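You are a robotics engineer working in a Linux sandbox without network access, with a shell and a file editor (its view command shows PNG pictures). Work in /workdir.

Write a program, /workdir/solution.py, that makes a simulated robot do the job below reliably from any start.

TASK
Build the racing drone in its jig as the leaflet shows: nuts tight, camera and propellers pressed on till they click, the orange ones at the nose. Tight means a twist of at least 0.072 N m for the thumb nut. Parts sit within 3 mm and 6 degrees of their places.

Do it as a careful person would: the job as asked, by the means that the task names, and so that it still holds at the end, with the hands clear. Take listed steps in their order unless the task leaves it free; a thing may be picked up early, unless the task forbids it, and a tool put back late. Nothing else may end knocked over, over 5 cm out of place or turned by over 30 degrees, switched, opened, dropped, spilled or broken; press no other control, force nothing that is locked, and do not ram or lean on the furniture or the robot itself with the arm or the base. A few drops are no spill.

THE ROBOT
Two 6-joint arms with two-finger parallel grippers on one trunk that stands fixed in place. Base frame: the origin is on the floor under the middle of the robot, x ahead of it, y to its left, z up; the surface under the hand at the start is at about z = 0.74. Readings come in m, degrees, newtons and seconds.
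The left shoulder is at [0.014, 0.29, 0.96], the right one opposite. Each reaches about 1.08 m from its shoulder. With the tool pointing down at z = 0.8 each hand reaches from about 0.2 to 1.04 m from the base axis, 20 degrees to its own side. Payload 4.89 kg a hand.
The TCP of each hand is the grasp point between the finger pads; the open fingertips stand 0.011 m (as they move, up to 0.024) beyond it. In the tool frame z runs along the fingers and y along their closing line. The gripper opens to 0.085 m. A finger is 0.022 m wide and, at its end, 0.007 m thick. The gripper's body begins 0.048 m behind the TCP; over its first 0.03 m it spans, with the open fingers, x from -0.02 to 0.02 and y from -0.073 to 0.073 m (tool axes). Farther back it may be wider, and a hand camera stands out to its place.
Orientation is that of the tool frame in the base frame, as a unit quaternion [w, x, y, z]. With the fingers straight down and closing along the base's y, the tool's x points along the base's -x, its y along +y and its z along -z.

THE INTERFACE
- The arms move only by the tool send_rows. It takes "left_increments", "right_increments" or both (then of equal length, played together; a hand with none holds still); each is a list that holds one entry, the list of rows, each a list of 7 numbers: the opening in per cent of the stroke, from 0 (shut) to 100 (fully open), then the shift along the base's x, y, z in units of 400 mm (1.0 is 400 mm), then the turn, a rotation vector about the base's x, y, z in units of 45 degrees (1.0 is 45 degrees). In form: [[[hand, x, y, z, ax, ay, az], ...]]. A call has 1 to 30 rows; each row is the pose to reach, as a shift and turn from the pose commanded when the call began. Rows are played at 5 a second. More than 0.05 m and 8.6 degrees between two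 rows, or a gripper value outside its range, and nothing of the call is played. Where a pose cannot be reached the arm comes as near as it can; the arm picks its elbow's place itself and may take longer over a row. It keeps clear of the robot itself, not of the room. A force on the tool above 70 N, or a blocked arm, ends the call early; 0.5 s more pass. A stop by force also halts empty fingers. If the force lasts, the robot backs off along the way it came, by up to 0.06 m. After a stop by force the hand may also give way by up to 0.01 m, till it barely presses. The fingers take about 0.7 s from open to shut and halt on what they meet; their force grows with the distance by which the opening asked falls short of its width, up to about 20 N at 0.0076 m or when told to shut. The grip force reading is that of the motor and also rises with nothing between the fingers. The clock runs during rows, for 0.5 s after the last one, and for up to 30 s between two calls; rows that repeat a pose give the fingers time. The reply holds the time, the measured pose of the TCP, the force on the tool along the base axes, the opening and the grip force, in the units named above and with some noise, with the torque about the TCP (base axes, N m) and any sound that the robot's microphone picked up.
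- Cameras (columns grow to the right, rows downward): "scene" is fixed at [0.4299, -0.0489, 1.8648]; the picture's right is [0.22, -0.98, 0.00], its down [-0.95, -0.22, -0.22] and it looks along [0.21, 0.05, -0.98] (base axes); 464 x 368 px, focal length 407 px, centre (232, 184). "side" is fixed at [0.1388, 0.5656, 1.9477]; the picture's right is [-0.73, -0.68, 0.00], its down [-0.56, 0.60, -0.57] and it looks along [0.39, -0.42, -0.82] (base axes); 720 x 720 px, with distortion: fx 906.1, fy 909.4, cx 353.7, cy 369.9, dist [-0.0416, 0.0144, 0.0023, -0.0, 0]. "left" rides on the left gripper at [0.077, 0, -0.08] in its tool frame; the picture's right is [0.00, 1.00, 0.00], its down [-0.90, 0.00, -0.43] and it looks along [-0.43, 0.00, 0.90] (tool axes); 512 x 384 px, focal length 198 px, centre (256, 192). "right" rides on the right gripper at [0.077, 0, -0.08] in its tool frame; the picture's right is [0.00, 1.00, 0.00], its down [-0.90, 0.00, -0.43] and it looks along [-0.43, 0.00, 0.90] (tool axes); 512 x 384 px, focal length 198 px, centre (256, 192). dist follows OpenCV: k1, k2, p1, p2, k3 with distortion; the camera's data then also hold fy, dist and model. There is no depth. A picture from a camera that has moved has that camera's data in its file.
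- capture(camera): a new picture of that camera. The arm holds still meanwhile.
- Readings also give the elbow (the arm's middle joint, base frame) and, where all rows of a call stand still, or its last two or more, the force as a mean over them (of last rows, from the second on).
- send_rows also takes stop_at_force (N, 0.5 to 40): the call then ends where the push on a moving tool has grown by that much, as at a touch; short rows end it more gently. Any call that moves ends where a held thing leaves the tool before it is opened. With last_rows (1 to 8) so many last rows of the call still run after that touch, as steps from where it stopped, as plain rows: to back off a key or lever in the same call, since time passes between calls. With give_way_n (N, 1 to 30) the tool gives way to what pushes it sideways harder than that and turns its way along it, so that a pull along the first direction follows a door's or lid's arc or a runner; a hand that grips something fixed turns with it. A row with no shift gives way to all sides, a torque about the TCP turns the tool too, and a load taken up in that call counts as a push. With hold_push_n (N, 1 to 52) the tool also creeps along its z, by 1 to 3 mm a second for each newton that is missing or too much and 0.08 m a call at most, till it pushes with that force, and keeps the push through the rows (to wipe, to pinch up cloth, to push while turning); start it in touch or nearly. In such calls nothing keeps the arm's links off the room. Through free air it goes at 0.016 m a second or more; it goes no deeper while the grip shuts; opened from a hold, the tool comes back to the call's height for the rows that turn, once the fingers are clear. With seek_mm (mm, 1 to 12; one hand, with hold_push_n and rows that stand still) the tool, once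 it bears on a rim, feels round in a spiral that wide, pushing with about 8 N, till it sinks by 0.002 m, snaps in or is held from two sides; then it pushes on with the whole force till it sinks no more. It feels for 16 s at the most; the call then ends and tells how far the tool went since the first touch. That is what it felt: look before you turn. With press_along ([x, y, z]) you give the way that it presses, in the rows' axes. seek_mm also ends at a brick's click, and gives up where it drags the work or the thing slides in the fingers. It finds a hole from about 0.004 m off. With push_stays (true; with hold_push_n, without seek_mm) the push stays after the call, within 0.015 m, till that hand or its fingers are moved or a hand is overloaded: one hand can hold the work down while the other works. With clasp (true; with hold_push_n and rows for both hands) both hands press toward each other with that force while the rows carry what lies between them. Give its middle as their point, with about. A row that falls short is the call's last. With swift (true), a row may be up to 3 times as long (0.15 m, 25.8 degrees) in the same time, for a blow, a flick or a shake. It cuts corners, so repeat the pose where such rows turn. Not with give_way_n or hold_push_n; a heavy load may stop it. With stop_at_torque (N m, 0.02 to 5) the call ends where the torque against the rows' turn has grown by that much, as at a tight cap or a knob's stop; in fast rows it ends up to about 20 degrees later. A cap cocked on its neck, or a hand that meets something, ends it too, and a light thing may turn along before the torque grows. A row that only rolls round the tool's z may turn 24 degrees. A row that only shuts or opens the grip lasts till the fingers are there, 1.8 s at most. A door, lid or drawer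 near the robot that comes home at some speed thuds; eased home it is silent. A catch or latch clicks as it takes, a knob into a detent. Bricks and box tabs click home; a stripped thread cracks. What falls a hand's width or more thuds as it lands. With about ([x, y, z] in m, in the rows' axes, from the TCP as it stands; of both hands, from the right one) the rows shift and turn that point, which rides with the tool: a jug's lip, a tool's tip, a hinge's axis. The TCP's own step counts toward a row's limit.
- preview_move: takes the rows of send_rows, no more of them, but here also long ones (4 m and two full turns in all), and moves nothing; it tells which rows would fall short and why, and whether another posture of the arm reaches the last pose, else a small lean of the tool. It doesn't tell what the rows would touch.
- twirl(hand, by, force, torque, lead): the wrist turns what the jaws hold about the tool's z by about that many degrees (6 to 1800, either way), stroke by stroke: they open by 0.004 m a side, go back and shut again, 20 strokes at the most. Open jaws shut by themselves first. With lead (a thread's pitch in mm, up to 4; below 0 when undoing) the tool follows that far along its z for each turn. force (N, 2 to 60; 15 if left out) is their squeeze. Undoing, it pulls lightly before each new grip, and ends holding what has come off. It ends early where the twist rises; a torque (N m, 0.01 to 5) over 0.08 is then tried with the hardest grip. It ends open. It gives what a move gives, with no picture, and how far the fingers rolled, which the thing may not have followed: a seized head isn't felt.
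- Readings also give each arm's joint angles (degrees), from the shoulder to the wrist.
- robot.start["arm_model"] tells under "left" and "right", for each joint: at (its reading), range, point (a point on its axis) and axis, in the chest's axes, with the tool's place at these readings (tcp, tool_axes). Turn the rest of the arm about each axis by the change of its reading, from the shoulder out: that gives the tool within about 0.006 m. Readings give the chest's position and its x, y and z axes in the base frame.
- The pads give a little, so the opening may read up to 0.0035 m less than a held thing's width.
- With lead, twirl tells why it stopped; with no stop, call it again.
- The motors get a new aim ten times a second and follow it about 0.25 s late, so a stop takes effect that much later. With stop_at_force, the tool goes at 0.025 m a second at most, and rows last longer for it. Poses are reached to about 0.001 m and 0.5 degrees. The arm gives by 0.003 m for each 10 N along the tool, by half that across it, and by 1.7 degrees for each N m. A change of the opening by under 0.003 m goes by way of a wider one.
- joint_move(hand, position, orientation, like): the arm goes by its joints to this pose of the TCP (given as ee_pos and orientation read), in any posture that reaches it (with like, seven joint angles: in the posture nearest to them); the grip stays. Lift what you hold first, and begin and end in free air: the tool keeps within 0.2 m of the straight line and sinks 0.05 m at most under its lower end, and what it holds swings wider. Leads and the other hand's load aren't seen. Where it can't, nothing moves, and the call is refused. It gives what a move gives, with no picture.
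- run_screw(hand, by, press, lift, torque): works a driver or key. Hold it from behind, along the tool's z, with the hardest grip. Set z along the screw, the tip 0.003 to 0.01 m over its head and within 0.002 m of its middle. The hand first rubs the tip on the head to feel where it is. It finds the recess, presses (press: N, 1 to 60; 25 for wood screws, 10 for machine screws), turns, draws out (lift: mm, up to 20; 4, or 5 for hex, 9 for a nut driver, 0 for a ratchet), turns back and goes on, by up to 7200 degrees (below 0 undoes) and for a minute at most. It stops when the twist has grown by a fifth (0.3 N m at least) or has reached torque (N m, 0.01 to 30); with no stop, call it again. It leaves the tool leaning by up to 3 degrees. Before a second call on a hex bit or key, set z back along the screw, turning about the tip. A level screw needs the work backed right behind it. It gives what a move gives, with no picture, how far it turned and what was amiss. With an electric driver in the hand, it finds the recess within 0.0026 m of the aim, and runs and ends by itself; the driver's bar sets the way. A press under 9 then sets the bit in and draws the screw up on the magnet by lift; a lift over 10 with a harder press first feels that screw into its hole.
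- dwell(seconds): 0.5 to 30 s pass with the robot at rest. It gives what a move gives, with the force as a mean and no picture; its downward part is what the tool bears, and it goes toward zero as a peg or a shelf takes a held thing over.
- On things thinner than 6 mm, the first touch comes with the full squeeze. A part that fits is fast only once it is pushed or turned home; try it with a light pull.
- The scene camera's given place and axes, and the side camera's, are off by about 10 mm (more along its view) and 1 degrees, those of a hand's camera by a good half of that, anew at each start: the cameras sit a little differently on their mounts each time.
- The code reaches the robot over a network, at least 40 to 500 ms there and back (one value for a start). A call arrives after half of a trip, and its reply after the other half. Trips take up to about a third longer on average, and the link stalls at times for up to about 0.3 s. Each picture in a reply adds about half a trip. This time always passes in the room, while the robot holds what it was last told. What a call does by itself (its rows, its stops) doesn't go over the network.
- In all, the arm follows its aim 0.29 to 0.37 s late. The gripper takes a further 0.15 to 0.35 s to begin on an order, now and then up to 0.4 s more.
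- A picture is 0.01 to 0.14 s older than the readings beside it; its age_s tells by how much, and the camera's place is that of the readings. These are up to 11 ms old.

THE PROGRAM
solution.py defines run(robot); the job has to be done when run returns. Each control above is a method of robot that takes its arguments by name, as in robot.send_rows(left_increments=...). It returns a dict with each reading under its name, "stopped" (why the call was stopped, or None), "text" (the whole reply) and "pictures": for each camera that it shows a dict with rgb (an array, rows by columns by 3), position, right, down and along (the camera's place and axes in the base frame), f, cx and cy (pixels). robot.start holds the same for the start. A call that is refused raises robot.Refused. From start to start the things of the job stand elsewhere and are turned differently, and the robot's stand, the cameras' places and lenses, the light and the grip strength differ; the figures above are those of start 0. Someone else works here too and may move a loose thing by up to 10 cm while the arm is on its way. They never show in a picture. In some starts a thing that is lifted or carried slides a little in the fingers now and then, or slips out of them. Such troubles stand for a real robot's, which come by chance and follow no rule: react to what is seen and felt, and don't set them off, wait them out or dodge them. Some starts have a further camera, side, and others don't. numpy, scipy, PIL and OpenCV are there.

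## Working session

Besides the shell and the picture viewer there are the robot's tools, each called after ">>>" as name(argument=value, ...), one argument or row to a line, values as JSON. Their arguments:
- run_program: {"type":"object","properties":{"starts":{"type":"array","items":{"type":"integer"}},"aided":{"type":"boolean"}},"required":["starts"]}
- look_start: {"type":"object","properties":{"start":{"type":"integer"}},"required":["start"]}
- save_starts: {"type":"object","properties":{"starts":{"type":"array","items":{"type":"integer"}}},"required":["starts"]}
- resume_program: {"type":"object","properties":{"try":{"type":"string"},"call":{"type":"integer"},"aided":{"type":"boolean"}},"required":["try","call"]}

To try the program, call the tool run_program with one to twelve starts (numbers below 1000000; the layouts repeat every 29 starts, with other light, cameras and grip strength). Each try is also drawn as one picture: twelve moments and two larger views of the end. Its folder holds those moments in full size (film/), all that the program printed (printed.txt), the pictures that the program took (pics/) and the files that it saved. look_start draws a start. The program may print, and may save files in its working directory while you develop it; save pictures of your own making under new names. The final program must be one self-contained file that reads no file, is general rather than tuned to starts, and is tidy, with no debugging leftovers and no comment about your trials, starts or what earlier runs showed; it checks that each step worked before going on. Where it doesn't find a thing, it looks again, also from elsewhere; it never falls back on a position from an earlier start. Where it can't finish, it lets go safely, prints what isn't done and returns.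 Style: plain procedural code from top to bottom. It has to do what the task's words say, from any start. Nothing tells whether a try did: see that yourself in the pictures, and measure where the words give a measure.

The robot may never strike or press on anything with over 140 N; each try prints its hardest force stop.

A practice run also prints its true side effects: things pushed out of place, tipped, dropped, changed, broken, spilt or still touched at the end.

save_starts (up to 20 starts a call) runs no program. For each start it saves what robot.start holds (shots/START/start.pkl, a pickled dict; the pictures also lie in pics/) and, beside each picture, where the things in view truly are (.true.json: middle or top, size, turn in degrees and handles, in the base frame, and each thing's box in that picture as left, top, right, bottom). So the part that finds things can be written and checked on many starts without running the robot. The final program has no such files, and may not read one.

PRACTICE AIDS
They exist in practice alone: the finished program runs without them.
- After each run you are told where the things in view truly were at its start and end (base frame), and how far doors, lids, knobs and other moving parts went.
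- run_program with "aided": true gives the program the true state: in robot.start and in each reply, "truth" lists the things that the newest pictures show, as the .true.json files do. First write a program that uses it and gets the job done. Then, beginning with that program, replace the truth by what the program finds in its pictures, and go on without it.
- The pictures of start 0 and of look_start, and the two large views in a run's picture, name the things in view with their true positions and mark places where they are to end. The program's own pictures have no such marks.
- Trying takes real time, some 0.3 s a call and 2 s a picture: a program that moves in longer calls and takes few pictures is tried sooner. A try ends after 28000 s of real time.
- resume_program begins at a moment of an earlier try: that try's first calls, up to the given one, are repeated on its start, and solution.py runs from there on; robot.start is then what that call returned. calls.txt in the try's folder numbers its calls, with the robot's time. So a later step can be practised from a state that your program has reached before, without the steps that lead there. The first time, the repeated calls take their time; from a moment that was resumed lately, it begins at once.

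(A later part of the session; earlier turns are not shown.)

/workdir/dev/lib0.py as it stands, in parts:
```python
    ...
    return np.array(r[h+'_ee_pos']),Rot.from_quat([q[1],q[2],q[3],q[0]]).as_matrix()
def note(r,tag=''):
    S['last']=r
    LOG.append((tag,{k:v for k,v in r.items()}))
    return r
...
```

>>> run_program(
  starts=[0],
  aided=true,
)

```text
start 0: the program crashed; ended at 6 s after 3 calls; force stops 0; side effects: none; picture: runs/003_start0/film.png
truly, at the start (base frame, m): motor arm middle [0.512, 0.198, 0.757], turned -40.0 degrees; motor arm middle [0.931, 0.011, 0.757], turned 73.0 degrees; motor arm middle [0.541, 0.053, 0.757], turned 119.0 degrees; motor arm middle [0.83, 0.197, 0.757], turned -99.0 degrees; speed controller middle [0.595, 0.331, 0.744], turned -158.0 degrees; flight controller middle [0.749, 0.29, 0.744], turned -82.0 degrees; standoff middle [0.755, -0.493, 0.755], turned 158.0 degrees; standoff middle [0.916, -0.085, 0.755], turned 137.0 degrees; standoff middle [0.759, -0.407, 0.755], turned -163.0 degrees; standoff middle [0.631, -0.269, 0.755], turned 124.0 degrees; top plate middle [0.642, -0.458, 0.745], turned 137.0 degrees; push-on propeller middle [0.599, -0.194, 0.748], turned -166.0 degrees; push-on propeller middle [0.788, -0.232, 0.748], turned -87.0 degrees; push-on propeller middle [0.728, -0.237, 0.748], turned -102.0 degrees; push-on propeller middle [0.834, -0.252, 0.748], turned -88.0 degrees; thumb nut middle [0.971, -0.272, 0.745], turned 157.0 degrees
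truly, at the end (base frame, m): motor arm middle [0.512, 0.198, 0.757], turned -40.0 degrees; motor arm middle [0.931, 0.011, 0.757], turned 73.0 degrees; motor arm middle [0.541, 0.053, 0.757], turned 119.0 degrees; motor arm middle [0.83, 0.197, 0.757], turned -99.0 degrees; speed controller middle [0.595, 0.331, 0.744], turned -158.0 degrees; flight controller middle [0.749, 0.29, 0.744], turned -82.0 degrees; standoff middle [0.755, -0.493, 0.755], turned 158.0 degrees; standoff middle [0.916, -0.085, 0.755], turned 137.0 degrees; standoff middle [0.759, -0.407, 0.755], turned -163.0 degrees; standoff middle [0.631, -0.269, 0.755], turned 124.0 degrees; top plate middle [0.642, -0.458, 0.745], turned 137.0 degrees; push-on propeller middle [0.599, -0.194, 0.748], turned -166.0 degrees; push-on propeller middle [0.788, -0.232, 0.748], turned -87.0 degrees; push-on propeller middle [0.728, -0.237, 0.748], turned -102.0 degrees; push-on propeller middle [0.834, -0.252, 0.748], turned -88.0 degrees; thumb nut middle [0.971, -0.272, 0.745], turned 157.0 degrees
/workdir/runs/003_start0 ['.link', 'solution.py', 'printed.txt', 'pics'] ['Refused', 'start']
move left [0.5  0.45 1.05] -> [0.5007, 0.4496, 1.0497] [0.0, 0.0, 1.0, -0.001] F [-1.3, 0.2, 0.1] gap 0.085 0.2 None t 2.8 []
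clock: 2.8
left_ee_pos: [0.5007, 0.4496, 1.0497]
left_orientation: [0.0, 0.0, 1.0, -0.001]
left_wrist_force: [-1.3, 0.2, 0.1]
left_torque: [-0.01, -0.04, 0.0]
left_finger_gap: 0.085
left_finger_force: 0.2
left_joint angles: [-21.6, -8.2, 0.0, 111.4, 103.1, 89.9, -21.6]
left_elbow: [0.0045, 0.3892, 1.3822]
right_ee_pos: [0.6763, -0.3448, 1.057]
right_orientation: [0.0, 0.0, 1.0, 0.0]
right_wrist_force: [1.4, 0.5, 0.3]
right_torque: [0.01, -0.01, -0.05]
right_finger_gap: 0.0853
right_finger_force: 0.0
right_joint angles: [-5.5, 16.5, 0.0, 83.6, 100.1, 90.0, -5.5]
right_elbow: [0.1819, -0.4251, 1.368]
left joints allow a turn about the tool's z of: [150.0, -190.0]
chest position: [-0.0001, -0.0001, 0.9599]
chest axes: [[1.0, 0.0001, 0.0], [-0.0001, 1.0, 0.0], [0.0, 0.0, 1.0]] 1.9589135646820068
move right [ 0.74 -0.01  0.93] -> [0.7393, -0.0097, 0.9305] [0.0, 0.0, 1.0, 0.0] F [-0.4, 0.1, 0.5] gap 0.0853 0.1 None t 5.8 []
taken 5.381270885467529
Traceback (most recent call last):
  File "solution.py", line 45, in run
    r=move('right',[0.76,-0.01,0.86],DOWN); snap('right')
  File "solution.py", line 20, in move
    p0,R0=pose(h)
          ~~~~^^^
  File "solution.py", line 13, in pose
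    r=S['last']; q=r[h+'_orientation']
                   ~^^^^^^^^^^^^^^^^^^
KeyError: 'right_orientation'
```

```bash
cd /workdir; sed -i "s/def note(r,tag=''):/def note(r,tag=''):\n    if 'left_ee_pos' not in r:\n        r=dict(r,at=S['last']); LOG.append((tag,r)); return r/" dev/lib0.py solution.py; ls runs/003_start0 runs/003_start0/*; cat runs/003_start0/calls.txt; cat runs/003_start0/pics/001*.json
```

```text
runs/003_start0/calls.txt
runs/003_start0/film.png
runs/003_start0/printed.txt
runs/003_start0/solution.py

runs/003_start0:
calls.txt
film
film.png
pics
printed.txt
solution.py

runs/003_start0/film:
00_0s.png
01_0s.png
02_0s.png
03_6s.png
04_6s.png
05_6s.png
06_6s.png
07_6s.png
08_6s.png
09_6s.png
10_6s.png
11_6s.png

runs/003_start0/pics:
000_left.json
000_left.png
000_right.json
000_right.png
000_scene.json
000_scene.png
000_side.json
000_side.png
004_right.json
004_right.png
1 2.8 s send_rows
2 5.8 s send_rows
3 6.0 s capturecat: 'runs/003_start0/pics/001*.json': No such file or directory
```

>>> run_program(
  starts=[0],
  aided=true,
)

```text
start 0: the program ran to its end; ended at 36 s after 26 calls; force stops 0; side effects: none; picture: runs/004_start0/film.png
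truly, at the start (base frame, m): motor arm middle [0.512, 0.198, 0.757], turned -40.0 degrees; motor arm middle [0.931, 0.011, 0.757], turned 73.0 degrees; motor arm middle [0.541, 0.053, 0.757], turned 119.0 degrees; motor arm middle [0.83, 0.197, 0.757], turned -99.0 degrees; speed controller middle [0.595, 0.331, 0.744], turned -158.0 degrees; flight controller middle [0.749, 0.29, 0.744], turned -82.0 degrees; standoff middle [0.755, -0.493, 0.755], turned 158.0 degrees; standoff middle [0.916, -0.085, 0.755], turned 137.0 degrees; standoff middle [0.759, -0.407, 0.755], turned -163.0 degrees; standoff middle [0.631, -0.269, 0.755], turned 124.0 degrees; top plate middle [0.642, -0.458, 0.745], turned 137.0 degrees; push-on propeller middle [0.599, -0.194, 0.748], turned -166.0 degrees; push-on propeller middle [0.788, -0.232, 0.748], turned -87.0 degrees; push-on propeller middle [0.728, -0.237, 0.748], turned -102.0 degrees; push-on propeller middle [0.834, -0.252, 0.748], turned -88.0 degrees; thumb nut middle [0.971, -0.272, 0.745], turned 157.0 degrees
truly, at the end (base frame, m): motor arm middle [0.512, 0.198, 0.757], turned -40.0 degrees; motor arm middle [0.931, 0.011, 0.757], turned 73.0 degrees; motor arm middle [0.541, 0.053, 0.757], turned 119.0 degrees; motor arm middle [0.83, 0.197, 0.757], turned -99.0 degrees; speed controller middle [0.595, 0.331, 0.744], turned -158.0 degrees; flight controller middle [0.749, 0.29, 0.744], turned -82.0 degrees; standoff middle [0.755, -0.493, 0.755], turned 158.0 degrees; standoff middle [0.916, -0.085, 0.755], turned 137.0 degrees; standoff middle [0.759, -0.407, 0.755], turned -163.0 degrees; standoff middle [0.631, -0.269, 0.755], turned 124.0 degrees; top plate middle [0.642, -0.458, 0.745], turned 137.0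 degrees; push-on propeller middle [0.599, -0.194, 0.748], turned -166.0 degrees; push-on propeller middle [0.788, -0.232, 0.748], turned -87.0 degrees; push-on propeller middle [0.728, -0.237, 0.748], turned -102.0 degrees; push-on propeller middle [0.834, -0.252, 0.748], turned -88.0 degrees; thumb nut middle [0.971, -0.272, 0.745], turned 157.0 degrees
0, 1.0, 0.0] F [-0.4, 0.2, 0.5] gap 0.0853 0.1 None t 5.8 []
clock: 5.8
left_ee_pos: [0.5005, 0.4498, 1.0505]
left_orientation: [0.0, 0.0, 1.0, 0.0]
left_wrist_force: [0.0, -0.2, 0.0]
left_torque: [0.0, -0.02, 0.04]
left_finger_gap: 0.085
left_finger_force: 0.1
left_joint angles: [-21.6, -8.3, 0.0, 111.3, 103.0, 90.0, -21.5]
left_elbow: [0.0045, 0.3892, 1.3822]
right_ee_pos: [0.7393, -0.0095, 0.9301]
right_orientation: [0.0, 0.0, 1.0, 0.0]
right_wrist_force: [-0.4, 0.2, 0.5]
right_torque: [0.02, 0.01, 0.02]
right_finger_gap: 0.0853
right_finger_force: 0.1
right_joint angles: [21.4, 45.0, 0.0, 58.0, 103.0, 90.0, 21.4]
right_elbow: [0.3374, -0.3035, 1.261]
right joints allow a turn about the tool's z of: [150.0, -190.0]
chest position: [-0.0001, -0.0001, 0.9599]
chest axes: [[1.0, 0.0001, 0.0], [-0.0001, 1.0, 0.0001], [0.0, -0.0001, 1.0]] 5.138597249984741
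move right [ 0.76 -0.01  0.86] -> [0.7614, -0.0107, 0.8608] [0.0, 0.0, 1.0, 0.0] F [0.6, 0.4, 0.0] gap 0.0853 0.0 None t 7.5 []
move right [ 0.76 -0.01  0.86] -> [0.7591, -0.0098, 0.8588] [0.0, -0.707, 0.707, 0.001] F [-1.0, -0.1, -0.1] gap 0.0853 0.2 None t 11.1 []
move right [ 0.76 -0.01  0.86] -> [0.7606, -0.0096, 0.8605] [0.0, 0.707, 0.707, -0.001] F [0.5, 0.6, -0.8] gap 0.0853 0.0 None t 16.9 []
move right [ 0.76 -0.01  0.95] -> [0.7598, -0.0107, 0.95] [-0.001, 0.0, 1.0, 0.0] F [0.7, -0.6, 0.9] gap 0.0853 0.1 None t 20.6 []
move right [0.96 0.1  0.97] -> [0.9601, 0.1005, 0.97] [0.422, 0.001, 0.907, 0.0] F [-0.6, -0.1, 0.6] gap 0.0853 0.1 None t 23.0 []
move right [0.93 0.1  0.9 ] -> [0.9299, 0.0993, 0.9007] [0.423, 0.001, 0.906, 0.0] F [-0.4, -0.1, 0.2] gap 0.0853 0.1 None t 24.6 []
move right [0.96 0.   0.97] -> [0.9602, -0.0004, 0.9701] [0.422, 0.001, 0.907, 0.0] F [-1.7, -0.9, -0.2] gap 0.0853 0.0 None t 26.7 []
move right [0.93 0.   0.9 ] -> [0.9304, 0.0006, 0.9002] [0.423, -0.003, 0.906, 0.002] F [0.6, -0.1, -0.3] gap 0.0853 0.1 None t 28.3 []
move right [ 0.96 -0.1   0.97] -> [0.9587, -0.1002, 0.969] [0.423, 0.001, 0.906, 0.0] F [-0.1, 0.0, -0.5] gap 0.0853 0.1 None t 30.3 []
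move right [ 0.93 -0.1   0.9 ] -> [0.9301, -0.0983, 0.9008] [0.423, 0.0, 0.906, -0.001] F [0.9, 0.2, -0.2] gap 0.0853 0.0 None t 32.0 []
move right [ 0.96 -0.2   0.97] -> [0.9602, -0.2016, 0.9692] [0.423, 0.001, 0.906, 0.0] F [0.2, 0.0, 0.8] gap 0.0853 0.2 None t 34.0 []
move right [ 0.93 -0.2   0.9 ] -> [0.9317, -0.1998, 0.8992] [0.423, 0.0, 0.906, -0.001] F [-0.5, 1.0, 0.2] gap 0.0853 0.0 None t 35.6 []
35.60769701004028
```

```bash
cd /workdir; ls runs/004_start0/pics | tr '\n' ' '; cat > dev/mont.py <<'E'
import cv2,sys,numpy as np
def mont(files,out,scale=2,cols=2,crop=None,rot=False):
    ims=[]
    for f in files:
        im=cv2.imread(f) if isinstance(f,str) else f
        if crop: im=im[crop[1]:crop[3],crop[0]:crop[2]]
        if rot: im=im[::-1,::-1]
        im=cv2.resize(im,None,fx=scale,fy=scale,interpolation=cv2.INTER_CUBIC)
        if isinstance(f,str): cv2.putText(im,f.split('/')[-1][:-4],(3,14),0,0.5,(0,255,255),1)
        ims.append(im)
    H=max(i.shape[0] for i in ims);W=max(i.shape[1] for i in ims)
    ims=[cv2.copyMakeBorder(i,0,H-i.shape[0],0,W-i.shape[1],cv2.BORDER_CONSTANT) for i in ims]
    while len(ims)%cols: ims.append(np.zeros_like(ims[0]))
    cv2.imwrite(out,np.vstack([np.hstack(ims[i:i+cols]) for i in range(0,len(ims),cols)]))
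if __name__=='__main__':
    import argparse
    a=argparse.ArgumentParser();a.add_argument('f',nargs='+');a.add_argument('-o',default='/workdir/tmp/a.png');a.add_argument('-s',type=float,default=2);a.add_argument('-c',type=int,default=2);a.add_argument('--crop');a.add_argument('-r',action='store_true')
    a=a.parse_args();mont(a.f,a.o,a.s,a.c,[int(x) for x in a.crop.split(',')] if a.crop else None,a.r)
E
F=($(ls runs/004_start0/pics/*_right.png)); python3 dev/mont.py ${F[@]:1:4} -s 1.9; python3 dev/mont.py ${F[@]:5:8} -r -s 1.2 -c 3 -o tmp/b.png
```

```text
000_left.json 000_left.png 000_right.json 000_right.png 000_scene.json 000_scene.png 000_side.json 000_side.png 004_right.json 004_right.png 006_right.json 006_right.png 009_right.json 009_right.png 012_right.json 012_right.png 016_right.json 016_right.png 018_right.json 018_right.png 020_right.json 020_right.png 023_right.json 023_right.png 025_right.json 025_right.png 027_right.json 027_right.png 030_right.json 030_right.png 032_right.json 032_right.png 
```

View /workdir/tmp/a.png

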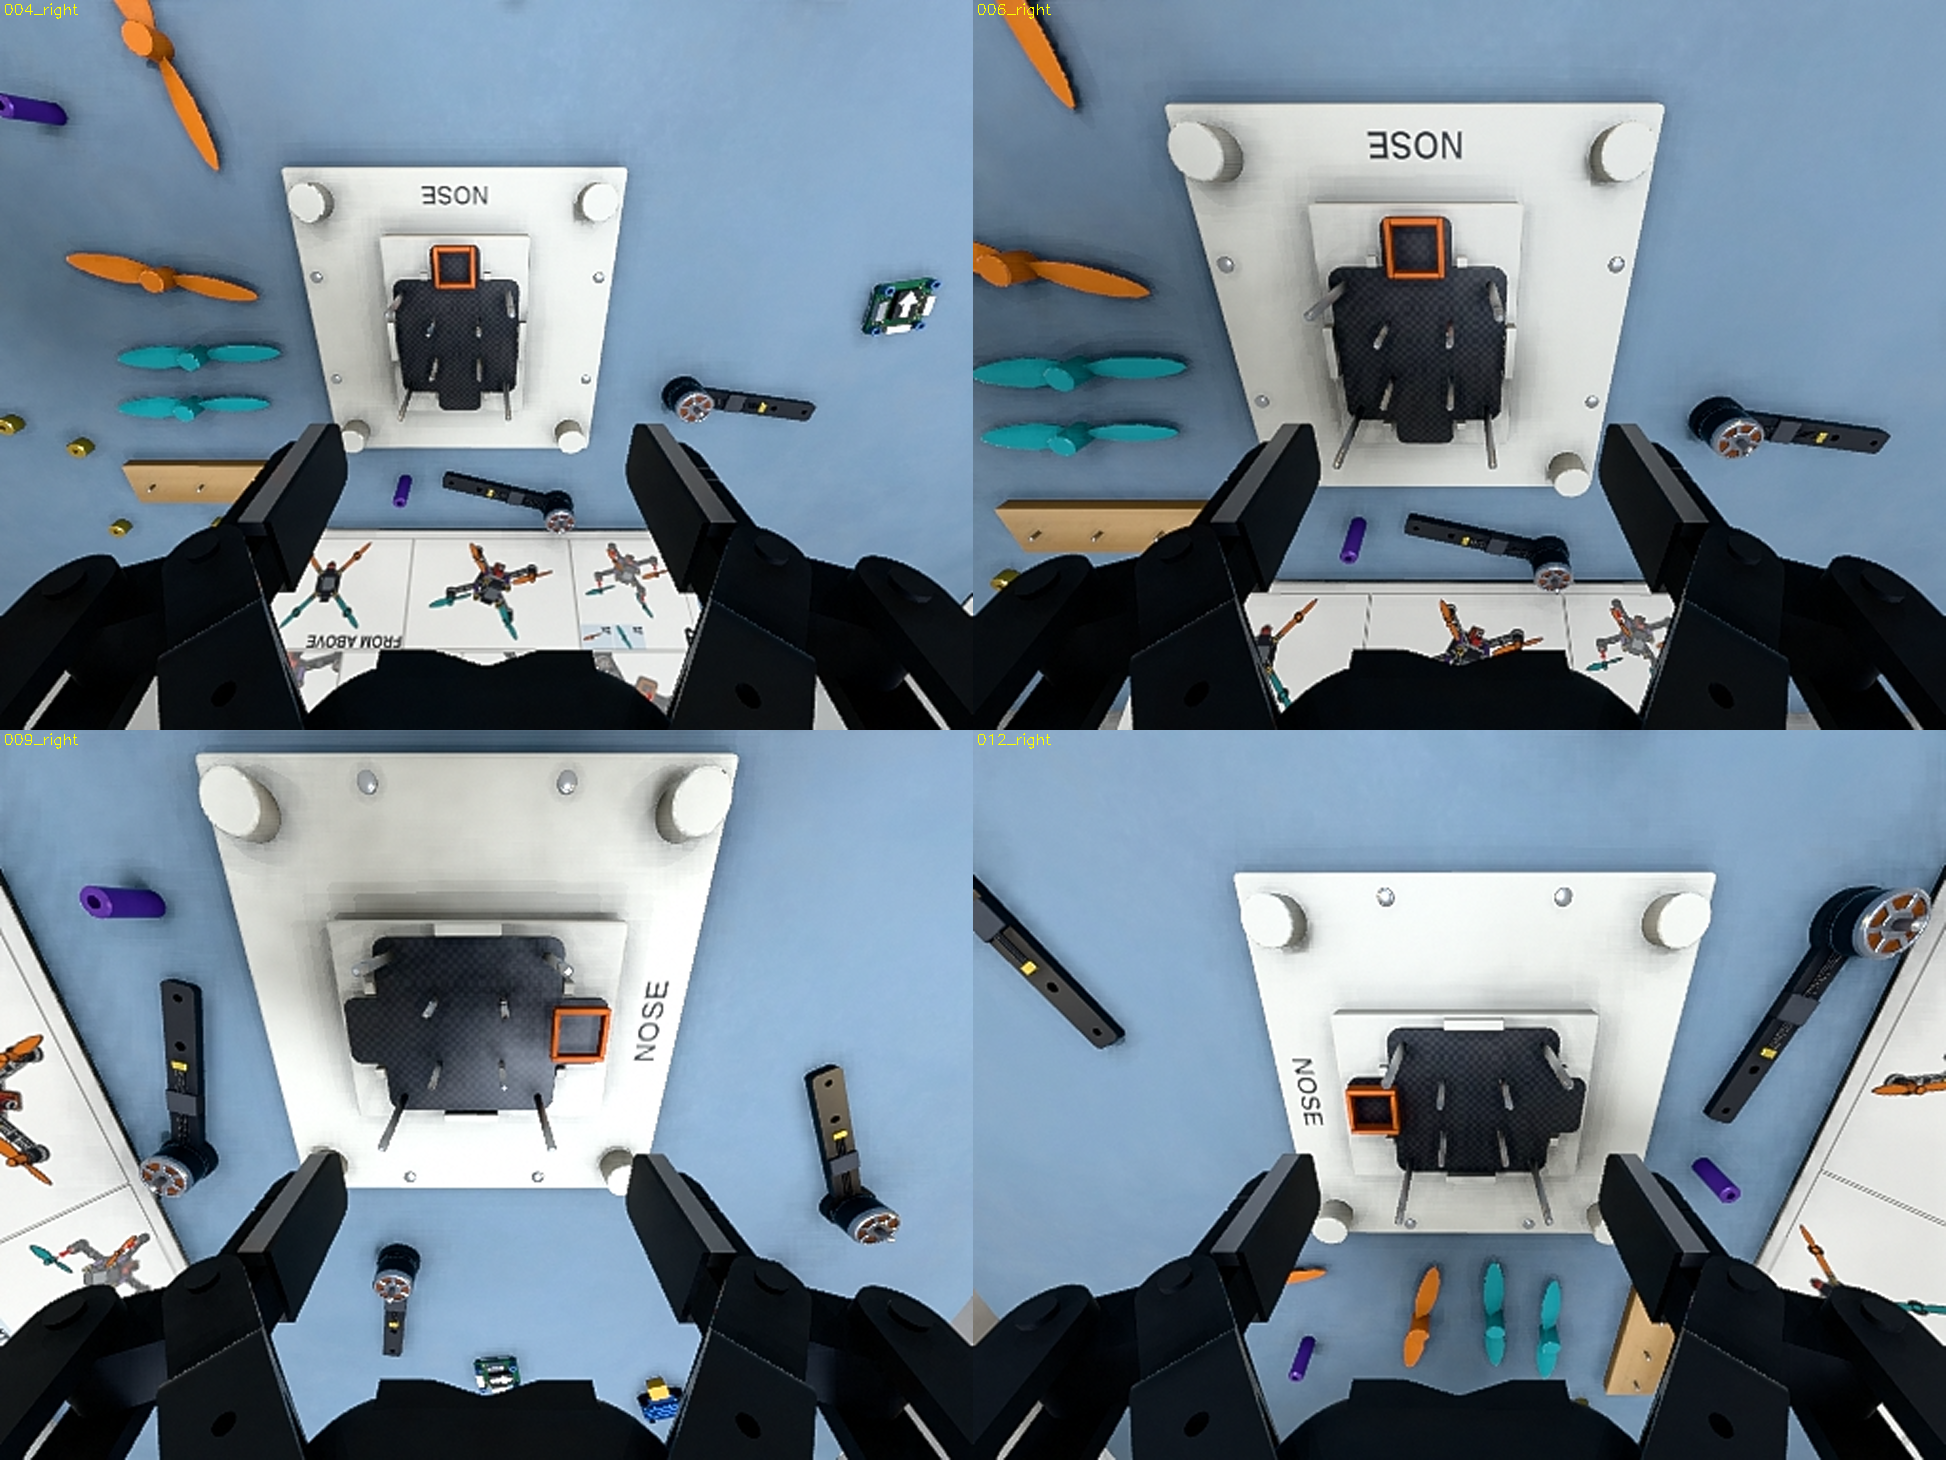

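View /workdir/tmp/b.png

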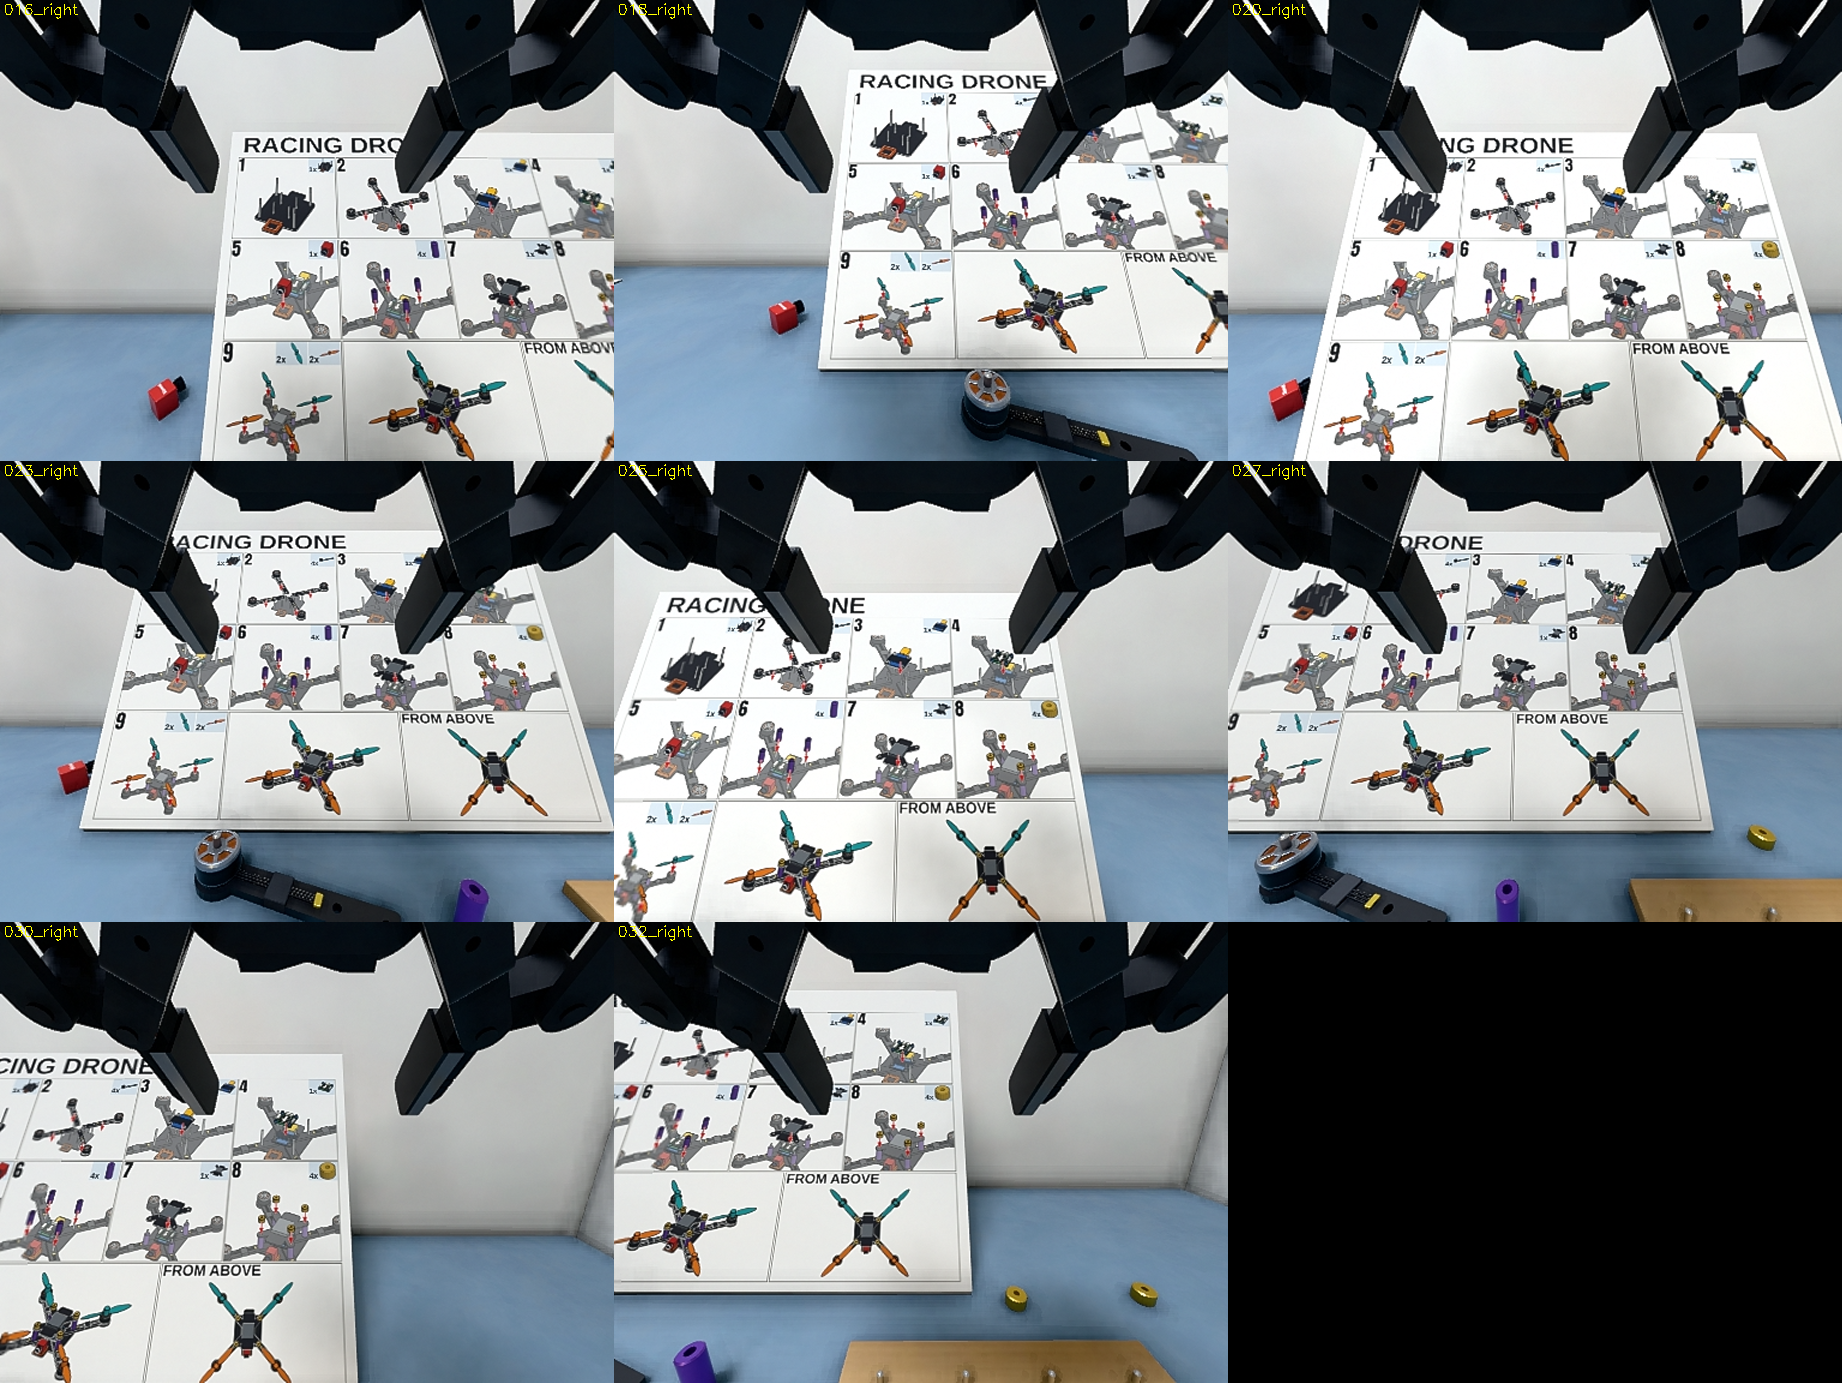

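```bash
cd /workdir; python3 -c "
import cv2,numpy as np
a=cv2.imread('runs/004_start0/pics/020_right.png')[::-1,::-1]
cv2.imwrite('tmp/a.png',cv2.resize(a[120:384,60:512],None,fx=4.2,fy=4.2,interpolation=cv2.INTER_LANCZOS4))
import pickle
L=pickle.load(open('runs/004_start0/log.pkl','rb'))
t,r=L[2]; print(t,r.keys()); print(r['text']); print(r['truth'])
"
```

```text
snap:right: dict_keys(['stopped', 'text', 'taken', 'truth', 'pictures', 'at'])
taken
[{'name': 'motor arm', 'centre': [0.512, 0.198, 0.757], 'size': [0.126, 0.031, 0.034], 'yaw': -40.0, 'tilt': 0, 'foot_top_z': [0.74, 0.774]}, {'name': 'motor arm', 'centre': [0.931, 0.011, 0.757], 'size': [0.126, 0.031, 0.034], 'yaw': 73.0, 'tilt': 0, 'foot_top_z': [0.74, 0.774]}, {'name': 'motor arm', 'centre': [0.541, 0.053, 0.757], 'size': [0.126, 0.031, 0.034], 'yaw': 119.0, 'tilt': 0, 'foot_top_z': [0.74, 0.774]}, {'name': 'motor arm', 'centre': [0.83, 0.197, 0.757], 'size': [0.126, 0.031, 0.034], 'yaw': -99.0, 'tilt': 0, 'foot_top_z': [0.74, 0.774]}, {'name': 'speed controller', 'centre': [0.595, 0.331, 0.744], 'size': [0.042, 0.062, 0.009], 'yaw': -158.0, 'tilt': 0, 'foot_top_z': [0.74, 0.749]}, {'name': 'flight controller', 'centre': [0.749, 0.29, 0.744], 'size': [0.038, 0.038, 0.009], 'yaw': -82.0, 'tilt': 0, 'foot_top_z': [0.74, 0.749]}, {'name': 'standoff', 'centre': [0.755, -0.493, 0.755], 'size': [0.012, 0.012, 0.03], 'yaw': 158.0, 'tilt': 0, 'foot_top_z': [0.74, 0.77]}, {'name': 'standoff', 'centre': [0.916, -0.085, 0.755], 'size': [0.012, 0.012, 0.03], 'yaw': 137.0, 'tilt': 0, 'foot_top_z': [0.74, 0.77]}, {'name': 'standoff', 'centre': [0.759, -0.407, 0.755], 'size': [0.012, 0.012, 0.03], 'yaw': -163.0, 'tilt': 0, 'foot_top_z': [0.74, 0.77]}, {'name': 'standoff', 'centre': [0.631, -0.269, 0.755], 'size': [0.012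, 0.012, 0.03], 'yaw': 124.0, 'tilt': 0, 'foot_top_z': [0.74, 0.77]}, {'name': 'top plate', 'centre': [0.642, -0.458, 0.745], 'size': [0.083, 0.096, 0.01], 'yaw': 137.0, 'tilt': 0, 'foot_top_z': [0.74, 0.75]}, {'name': 'push-on propeller', 'centre': [0.599, -0.194, 0.748], 'size': [0.127, 0.016, 0.017], 'yaw': -166.0, 'tilt': 0, 'foot_top_z': [0.74, 0.757]}, {'name': 'push-on propeller', 'centre': [0.788, -0.232, 0.748], 'size': [0.127, 0.016, 0.017], 'yaw': -87.0, 'tilt': 0, 'foot_top_z': [0.74, 0.757]}, {'name': 'push-on propeller', 'centre': [0.728, -0.237, 0.748], 'size': [0.127, 0.016, 0.017], 'yaw': -102.0, 'tilt': 0, 'foot_top_z': [0.74, 0.757]}, {'name': 'push-on propeller', 'centre': [0.834, -0.252, 0.748], 'size': [0.127, 0.016, 0.017], 'yaw': -88.0, 'tilt': 0, 'foot_top_z': [0.74, 0.757]}, {'name': 'thumb nut', 'centre': [0.971, -0.272, 0.745], 'size': [0.015, 0.015, 0.01], 'yaw': 157.0, 'tilt': 0, 'foot_top_z': [0.74, 0.75]}]
```

View /workdir/tmp/a.png

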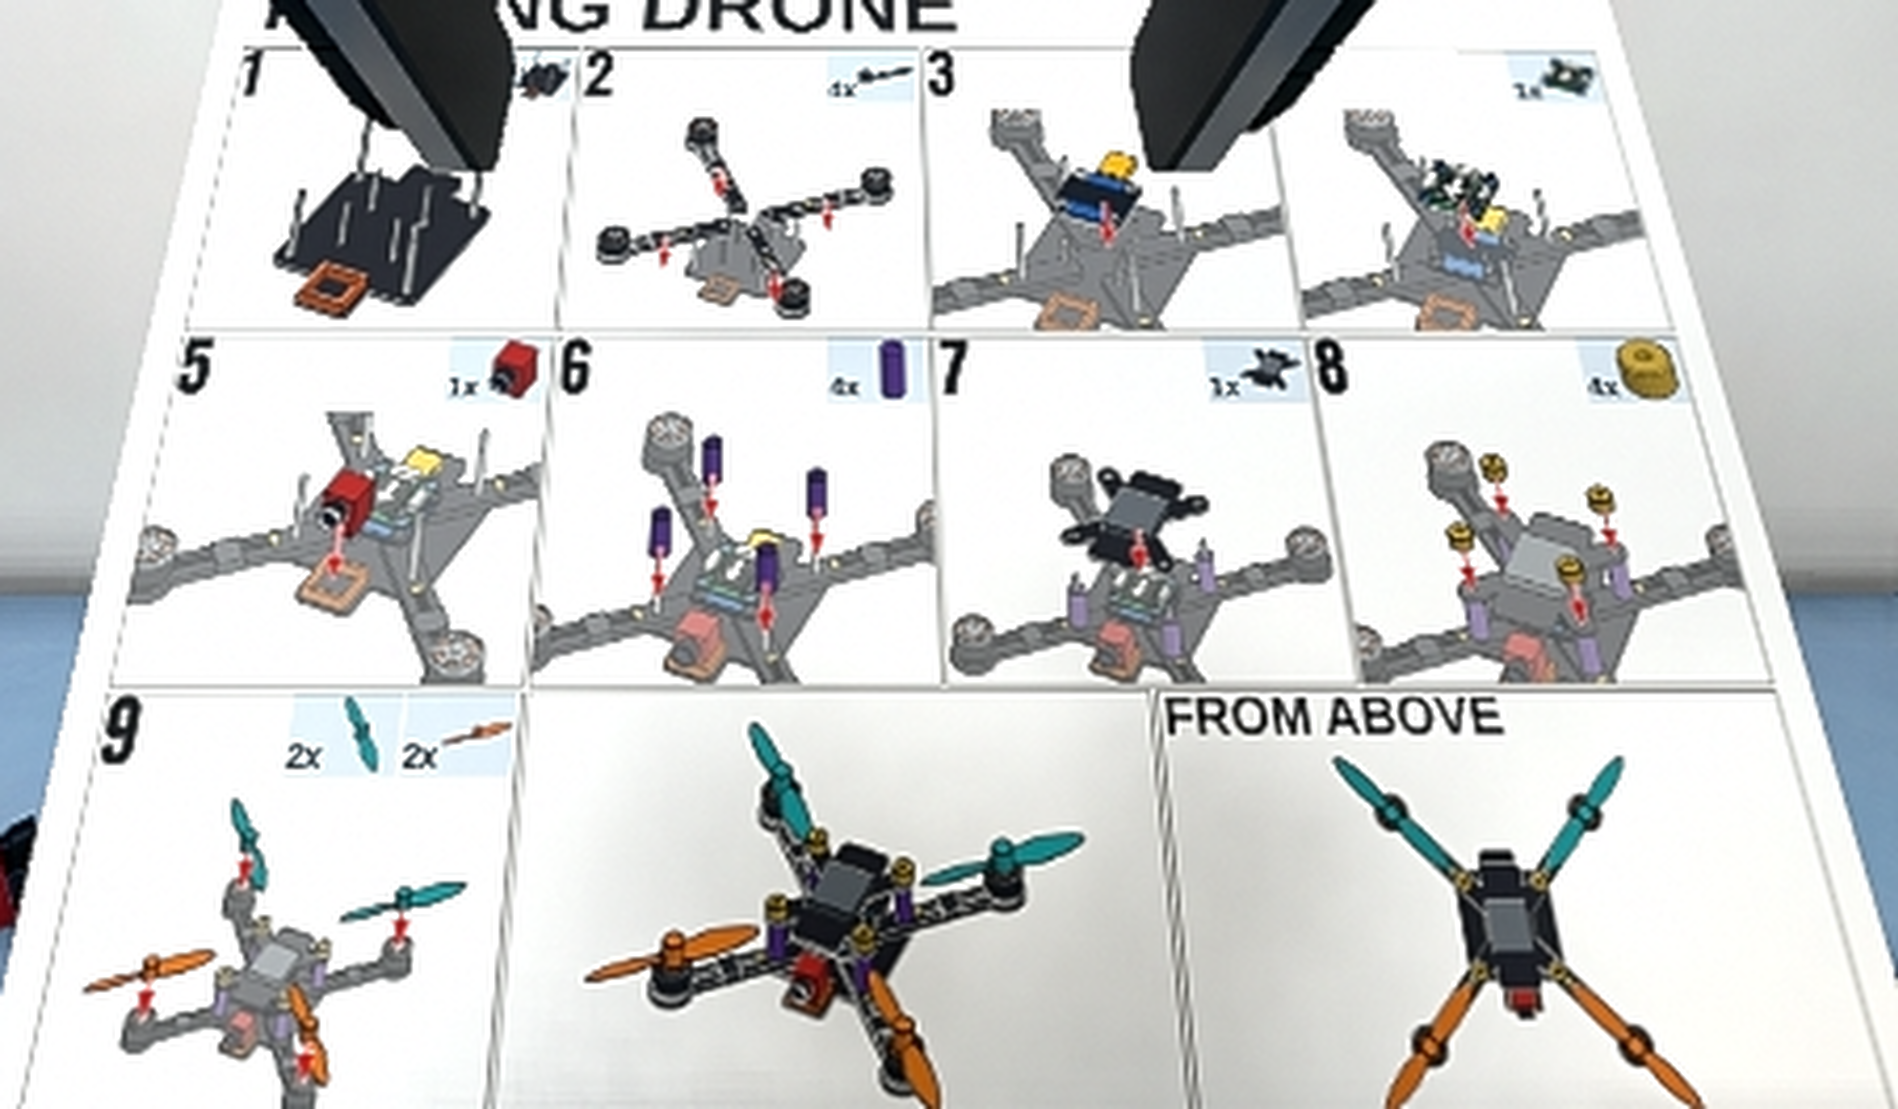

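```bash
cd /workdir; cat > dev/lib0.py <<'E'
import numpy as np, pickle, time, os
from scipy.spatial.transform import Rotation as Rot
DOWN=np.array([[-1.,0,0],[0,1,0],[0,0,-1]])
def rz(a): return Rot.from_euler('z',a,degrees=True).as_matrix()
def ry(a): return Rot.from_euler('y',a,degrees=True).as_matrix()
def rx(a): return Rot.from_euler('x',a,degrees=True).as_matrix()
S={}
LOG=[]
def init(robot):
    S['robot']=robot; S['last']=robot.start; S['grip']={'left':100,'right':100}; S['cmd']={}; S['v']=1
    for h in ('left','right'):
        S['grip'][h]=min(100,robot.start[h+'_finger_gap']/0.085*100); S['cmd'][h]=pose(h)
def pose(h):
    r=S['last']; q=r[h+'_orientation']
    return np.array(r[h+'_ee_pos']),Rot.from_quat([q[1],q[2],q[3],q[0]]).as_matrix()
def note(r,tag=''):
    if 'left_ee_pos' not in r:
        r=dict(r,at=S['last']); LOG.append((tag,r)); return r
    S['last']=r
    LOG.append((tag,{k:v for k,v in r.items()}))
    return r
def show(h,r,tag=''):
    p,R=S['cmd'][h]; pm,Rm=pose(h)
    if S['v']: print(tag,h[0],np.round(p,4),'err',np.round((pm-p)*1000,1),np.round(Rot.from_matrix(Rm@R.T).as_rotvec(degrees=True),1),'F',r[h+'_wrist_force'],r[h+'_torque'],'gap',r[h+'_finger_gap'],r[h+'_finger_force'],r['stopped'],'t',r['clock'],[l for l in r['text'].split('\n') if not l.startswith(('left','right','chest','clock'))])
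def move(h,p,R=None,grip=None,step=0.04,ang=8.0,hold=3,**kw):
    p0,R0=S['cmd'][h]
    if R is None: R=R0
    if grip is not None: S['grip'][h]=grip
    d=np.array(p)-p0; rv=Rot.from_matrix(R@R0.T).as_rotvec(degrees=True)
    n=int(max(1,np.ceil(np.linalg.norm(d)/step),np.ceil(np.linalg.norm(rv)/ang)))
    if n+hold>30:
        move(h,p0+d/2,Rot.from_rotvec(rv/2,degrees=True).as_matrix()@R0,grip,step,ang,0,**kw)
        return move(h,p,R,grip,step,ang,hold,**kw)
    rows=[[S['grip'][h]]+list(d*min(k,n)/n/0.4)+list(rv*min(k,n)/n/45) for k in range(1,n+1+hold)]
    r=S['robot'].send_rows(**{h+'_increments':[[[float(x) for x in row] for row in rows]]},**kw)
    note(r,'move'); S['cmd'][h]=(np.array(p,float),R)
    show(h,r,'move')
    if r['stopped']: S['cmd'][h]=pose(h)
    return r
def snap(c,tag=''):
    r=S['robot'].capture(camera=c); note(r,'snap:'+c+':'+tag); return r['pictures'][c]
def dump(n='log.pkl'):
    pickle.dump(LOG,open(n,'wb'))
CAM=np.array([0.077,0,-0.08])
def view(h,target,yaw,tilt,dist,tag,**kw):
    """camera dist away from target, looking at it (target at image row ~150); tilt: of the tool about its y"""
    R=rz(yaw)@ry(tilt)@DOWN
    d=R@np.array([-0.2,0,0.98])
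    p=np.array(target)-d*dist-R@CAM
    move(h,p,R,**kw); return snap(h,tag)
E
cat dev/lib0.py > solution.py; cat >> solution.py <<'E'
def run(robot):
    init(robot)
    r=move('left',[0.5,0.45,1.05],DOWN)
    J=[0.752,-0.008,0.76]
    move('right',[0.74,-0.01,0.95],DOWN)
    for yaw,tilt,d in ((0,0,.26),(0,0,.17),(45,-20,.2),(90,0,.2),(140,-15,.24),(70,20,.22),(0,-30,.2),(-45,10,.17),(-90,-25,.2),(-135,0,.22),(-170,-10,.17),(-90,15,.24),(0,20,.2)):
        view('right',J,yaw,tilt,d,'jig')
    move('right',[0.7,-0.2,0.95],DOWN)
    for name,P in (('standoff',[0.631,-0.269,0.77]),('prop',[0.599,-0.194,0.755]),('prop2',[0.788,-0.232,0.755]),('nut',[0.855,-0.385,0.75]),('top',[0.642,-0.458,0.75])):
        for yaw,tilt,d in ((0,0,.125),(70,-25,.14),(0,-40,.15),(-70,-25,.14)):
            if name in('top','nut') and yaw==70: yaw=30
            view('right',P,yaw,tilt,d,name)
    move('right',[0.55,-0.35,1.0],DOWN)
    move('left',[0.7,0.05,0.95],DOWN)
    for yaw,tilt,d in ((0,0,.26),(0,0,.17),(45,-20,.2),(90,0,.2),(160,-15,.24),(70,20,.22),(0,-30,.2),(-45,10,.17),(-90,-25,.2),(-135,0,.22),(0,20,.2)):
        view('left',J,yaw,tilt,d,'jig')
    for name,P in (('arm',[0.541,0.053,0.757]),('esc',[0.595,0.331,0.745]),('fc',[0.749,0.29,0.745]),('cam',[1.0,0.26,0.76])):
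        move('left',np.array(P)+[0,0,0.15],DOWN)
        e=0.02 if name=='arm' else 0
        for yaw,tilt,d in ((0,0,.125),(70,-25,.14),(0,-40,.15),(-70,-25,.14),(-140,-25,.14)):
            if name=='cam' and yaw==-140: continue
            view('left',P,yaw,tilt,d+e,name)
    move('left',[0.8,0.2,1.0],DOWN)
    dump()
E
```

```text
(no output)
```

>>> run_program(
  starts=[0],
  aided=true,
)

```text
start 0: the program ran to its end; ended at 232 s after 136 calls; force stops 0; side effects: none; picture: runs/005_start0/film.png
truly, at the start (base frame, m): motor arm middle [0.512, 0.198, 0.757], turned -40.0 degrees; motor arm middle [0.931, 0.011, 0.757], turned 73.0 degrees; motor arm middle [0.541, 0.053, 0.757], turned 119.0 degrees; motor arm middle [0.83, 0.197, 0.757], turned -99.0 degrees; speed controller middle [0.595, 0.331, 0.744], turned -158.0 degrees; flight controller middle [0.749, 0.29, 0.744], turned -82.0 degrees; standoff middle [0.755, -0.493, 0.755], turned 158.0 degrees; standoff middle [0.916, -0.085, 0.755], turned 137.0 degrees; standoff middle [0.759, -0.407, 0.755], turned -163.0 degrees; standoff middle [0.631, -0.269, 0.755], turned 124.0 degrees; top plate middle [0.642, -0.458, 0.745], turned 137.0 degrees; push-on propeller middle [0.599, -0.194, 0.748], turned -166.0 degrees; push-on propeller middle [0.788, -0.232, 0.748], turned -87.0 degrees; push-on propeller middle [0.728, -0.237, 0.748], turned -102.0 degrees; push-on propeller middle [0.834, -0.252, 0.748], turned -88.0 degrees; thumb nut middle [0.971, -0.272, 0.745], turned 157.0 degrees
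truly, at the end (base frame, m): motor arm middle [0.512, 0.198, 0.757], turned -40.0 degrees; motor arm middle [0.931, 0.011, 0.757], turned 73.0 degrees; motor arm middle [0.541, 0.053, 0.757], turned 119.0 degrees; motor arm middle [0.83, 0.197, 0.757], turned -99.0 degrees; speed controller middle [0.595, 0.331, 0.744], turned -158.0 degrees; flight controller middle [0.749, 0.29, 0.744], turned -82.0 degrees; standoff middle [0.755, -0.493, 0.755], turned 158.0 degrees; standoff middle [0.916, -0.085, 0.755], turned 137.0 degrees; standoff middle [0.759, -0.407, 0.755], turned -163.0 degrees; standoff middle [0.631, -0.269, 0.755], turned 124.0 degrees; top plate middle [0.642, -0.458, 0.745], turned 137.0 degrees; push-on propeller middle [0.599, -0.194, 0.748], turned -166.0 degrees; push-on propeller middle [0.788, -0.232, 0.748], turned -87.0 degrees; push-on propeller middle [0.728, -0.237, 0.748], turned -102.0 degrees; push-on propeller middle [0.834, -0.252, 0.748], turned -88.0 degrees; thumb nut middle [0.971, -0.272, 0.745], turned 157.0 degrees
  11.7] [ 10.   32.8 -39.8] F [-1.0, -0.1, 0.5] [-0.03, 0.03, 0.01] gap 0.085 0.1 None t 183.8 ['stops so far: 1']
move l [0.5879 0.331  0.8265] err [-40.4  -6.4  12.6] [ 43.1   1.4 -29.6] F [-1.0, 0.6, -0.5] [0.0, -0.01, 0.03] gap 0.085 0.0 None t 187.2 ['stops so far: 1']
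move l [0.6019 0.312  0.8175] err [-40.9  -6.6  12.8] [ 13.4 -31.7 -39.6] F [0.2, -0.2, 0.8] [-0.02, 0.01, -0.01] gap 0.085 0.1 None t 190.6 ['stops so far: 1']
move l [0.5795 0.318  0.8175] err [-30.9 -11.1  11.7] [-17.1 -28.5  -8.6] F [0.2, 0.4, -0.2] [-0.02, -0.01, 0.0] gap 0.085 0.0 None t 192.9 ['stops so far: 1']
move l [0.749 0.29  0.895] err [-30.1 -11.6  12.2] [ 25.   10.7 -20.9] F [-0.3, -1.1, -1.1] [0.02, 0.0, -0.01] gap 0.085 0.1 None t 198.1 ['stops so far: 1']
move l [0.801  0.29   0.7875] err [-30.6 -11.9  12. ] [ 25.   10.7 -20.9] F [0.6, 0.5, 0.9] [0.04, -0.04, 0.03] gap 0.085 0.0 None t 200.1 ['stops so far: 1']
move l [0.7559 0.309  0.8175] err [-29.9 -11.3  12. ] [ 0.4 33.4 -8.5] F [0.9, -0.2, -0.3] [-0.05, 0.02, -0.01] gap 0.085 0.1 None t 203.7 ['stops so far: 1']
move l [0.7419 0.29   0.8265] err [-30.2 -10.9  12.3] [32.4 11.   0. ] F [-0.4, 0.7, -0.9] [0.0, -0.01, 0.06] gap 0.085 0.1 None t 207.2 ['stops so far: 1']
move l [0.7559 0.271  0.8175] err [-29.9 -11.4  12.3] [ 21.  -26.   -8.2] F [0.1, 0.5, 0.5] [-0.02, 0.01, 0.03] gap 0.085 0.1 None t 210.6 ['stops so far: 1']
move l [0.7335 0.277  0.8175] err [-30.2 -11.6  12.2] [-16.9 -28.7  -8.4] F [-0.8, 0.2, -0.1] [0.01, 0.03, 0.02] gap 0.085 0.0 None t 214.0 ['stops so far: 1']
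move l [1.   0.26 0.91] err [-61.6  -8.7   1.8] [ 23.2   5.2 -36.4] F [0.9, -0.9, -0.3] [0.02, 0.01, 0.0] gap 0.085 0.2 None t 218.5 ['stops so far: 1']
move l [1.052  0.26   0.8025] err [-110.8   -8.    98.3] [ 23.3   5.2 -36.5] F [-0.1, 0.5, 0.0] [-0.01, -0.02, -0.01] gap 0.085 0.2 None t 219.5 ['stops so far: 1']
move l [1.0069 0.279  0.8325] err [-78.8 -21.5  74.7] [  9.8  44.3 -78.7] F [0.4, -0.8, 0.5] [0.01, 0.02, -0.02] gap 0.085 0.1 None t 221.1 ['stops so far: 1']
move l [0.9929 0.26   0.8415] err [-79.  -21.6  76.3] [ 64.4   5.9 -64.3] F [-0.2, -0.5, -0.3] [-0.01, -0.04, -0.01] gap 0.085 0.0 None t 224.6 ['stops so far: 1']
move l [1.0069 0.241  0.8325] err [-79.6 -21.   75.3] [ 20.9 -40.5 -78.6] F [0.0, -0.4, 0.3] [0.04, 0.02, 0.03] gap 0.085 0.1 None t 228.0 ['stops so far: 1']
move l [0.8 0.2 1. ] err [-78.  -22.   75.6] [  7.9   5.9 -90.6] F [0.8, 0.4, -0.1] [-0.01, -0.02, 0.0] gap 0.085 0.1 None t 231.7 ['stops so far: 1']
```

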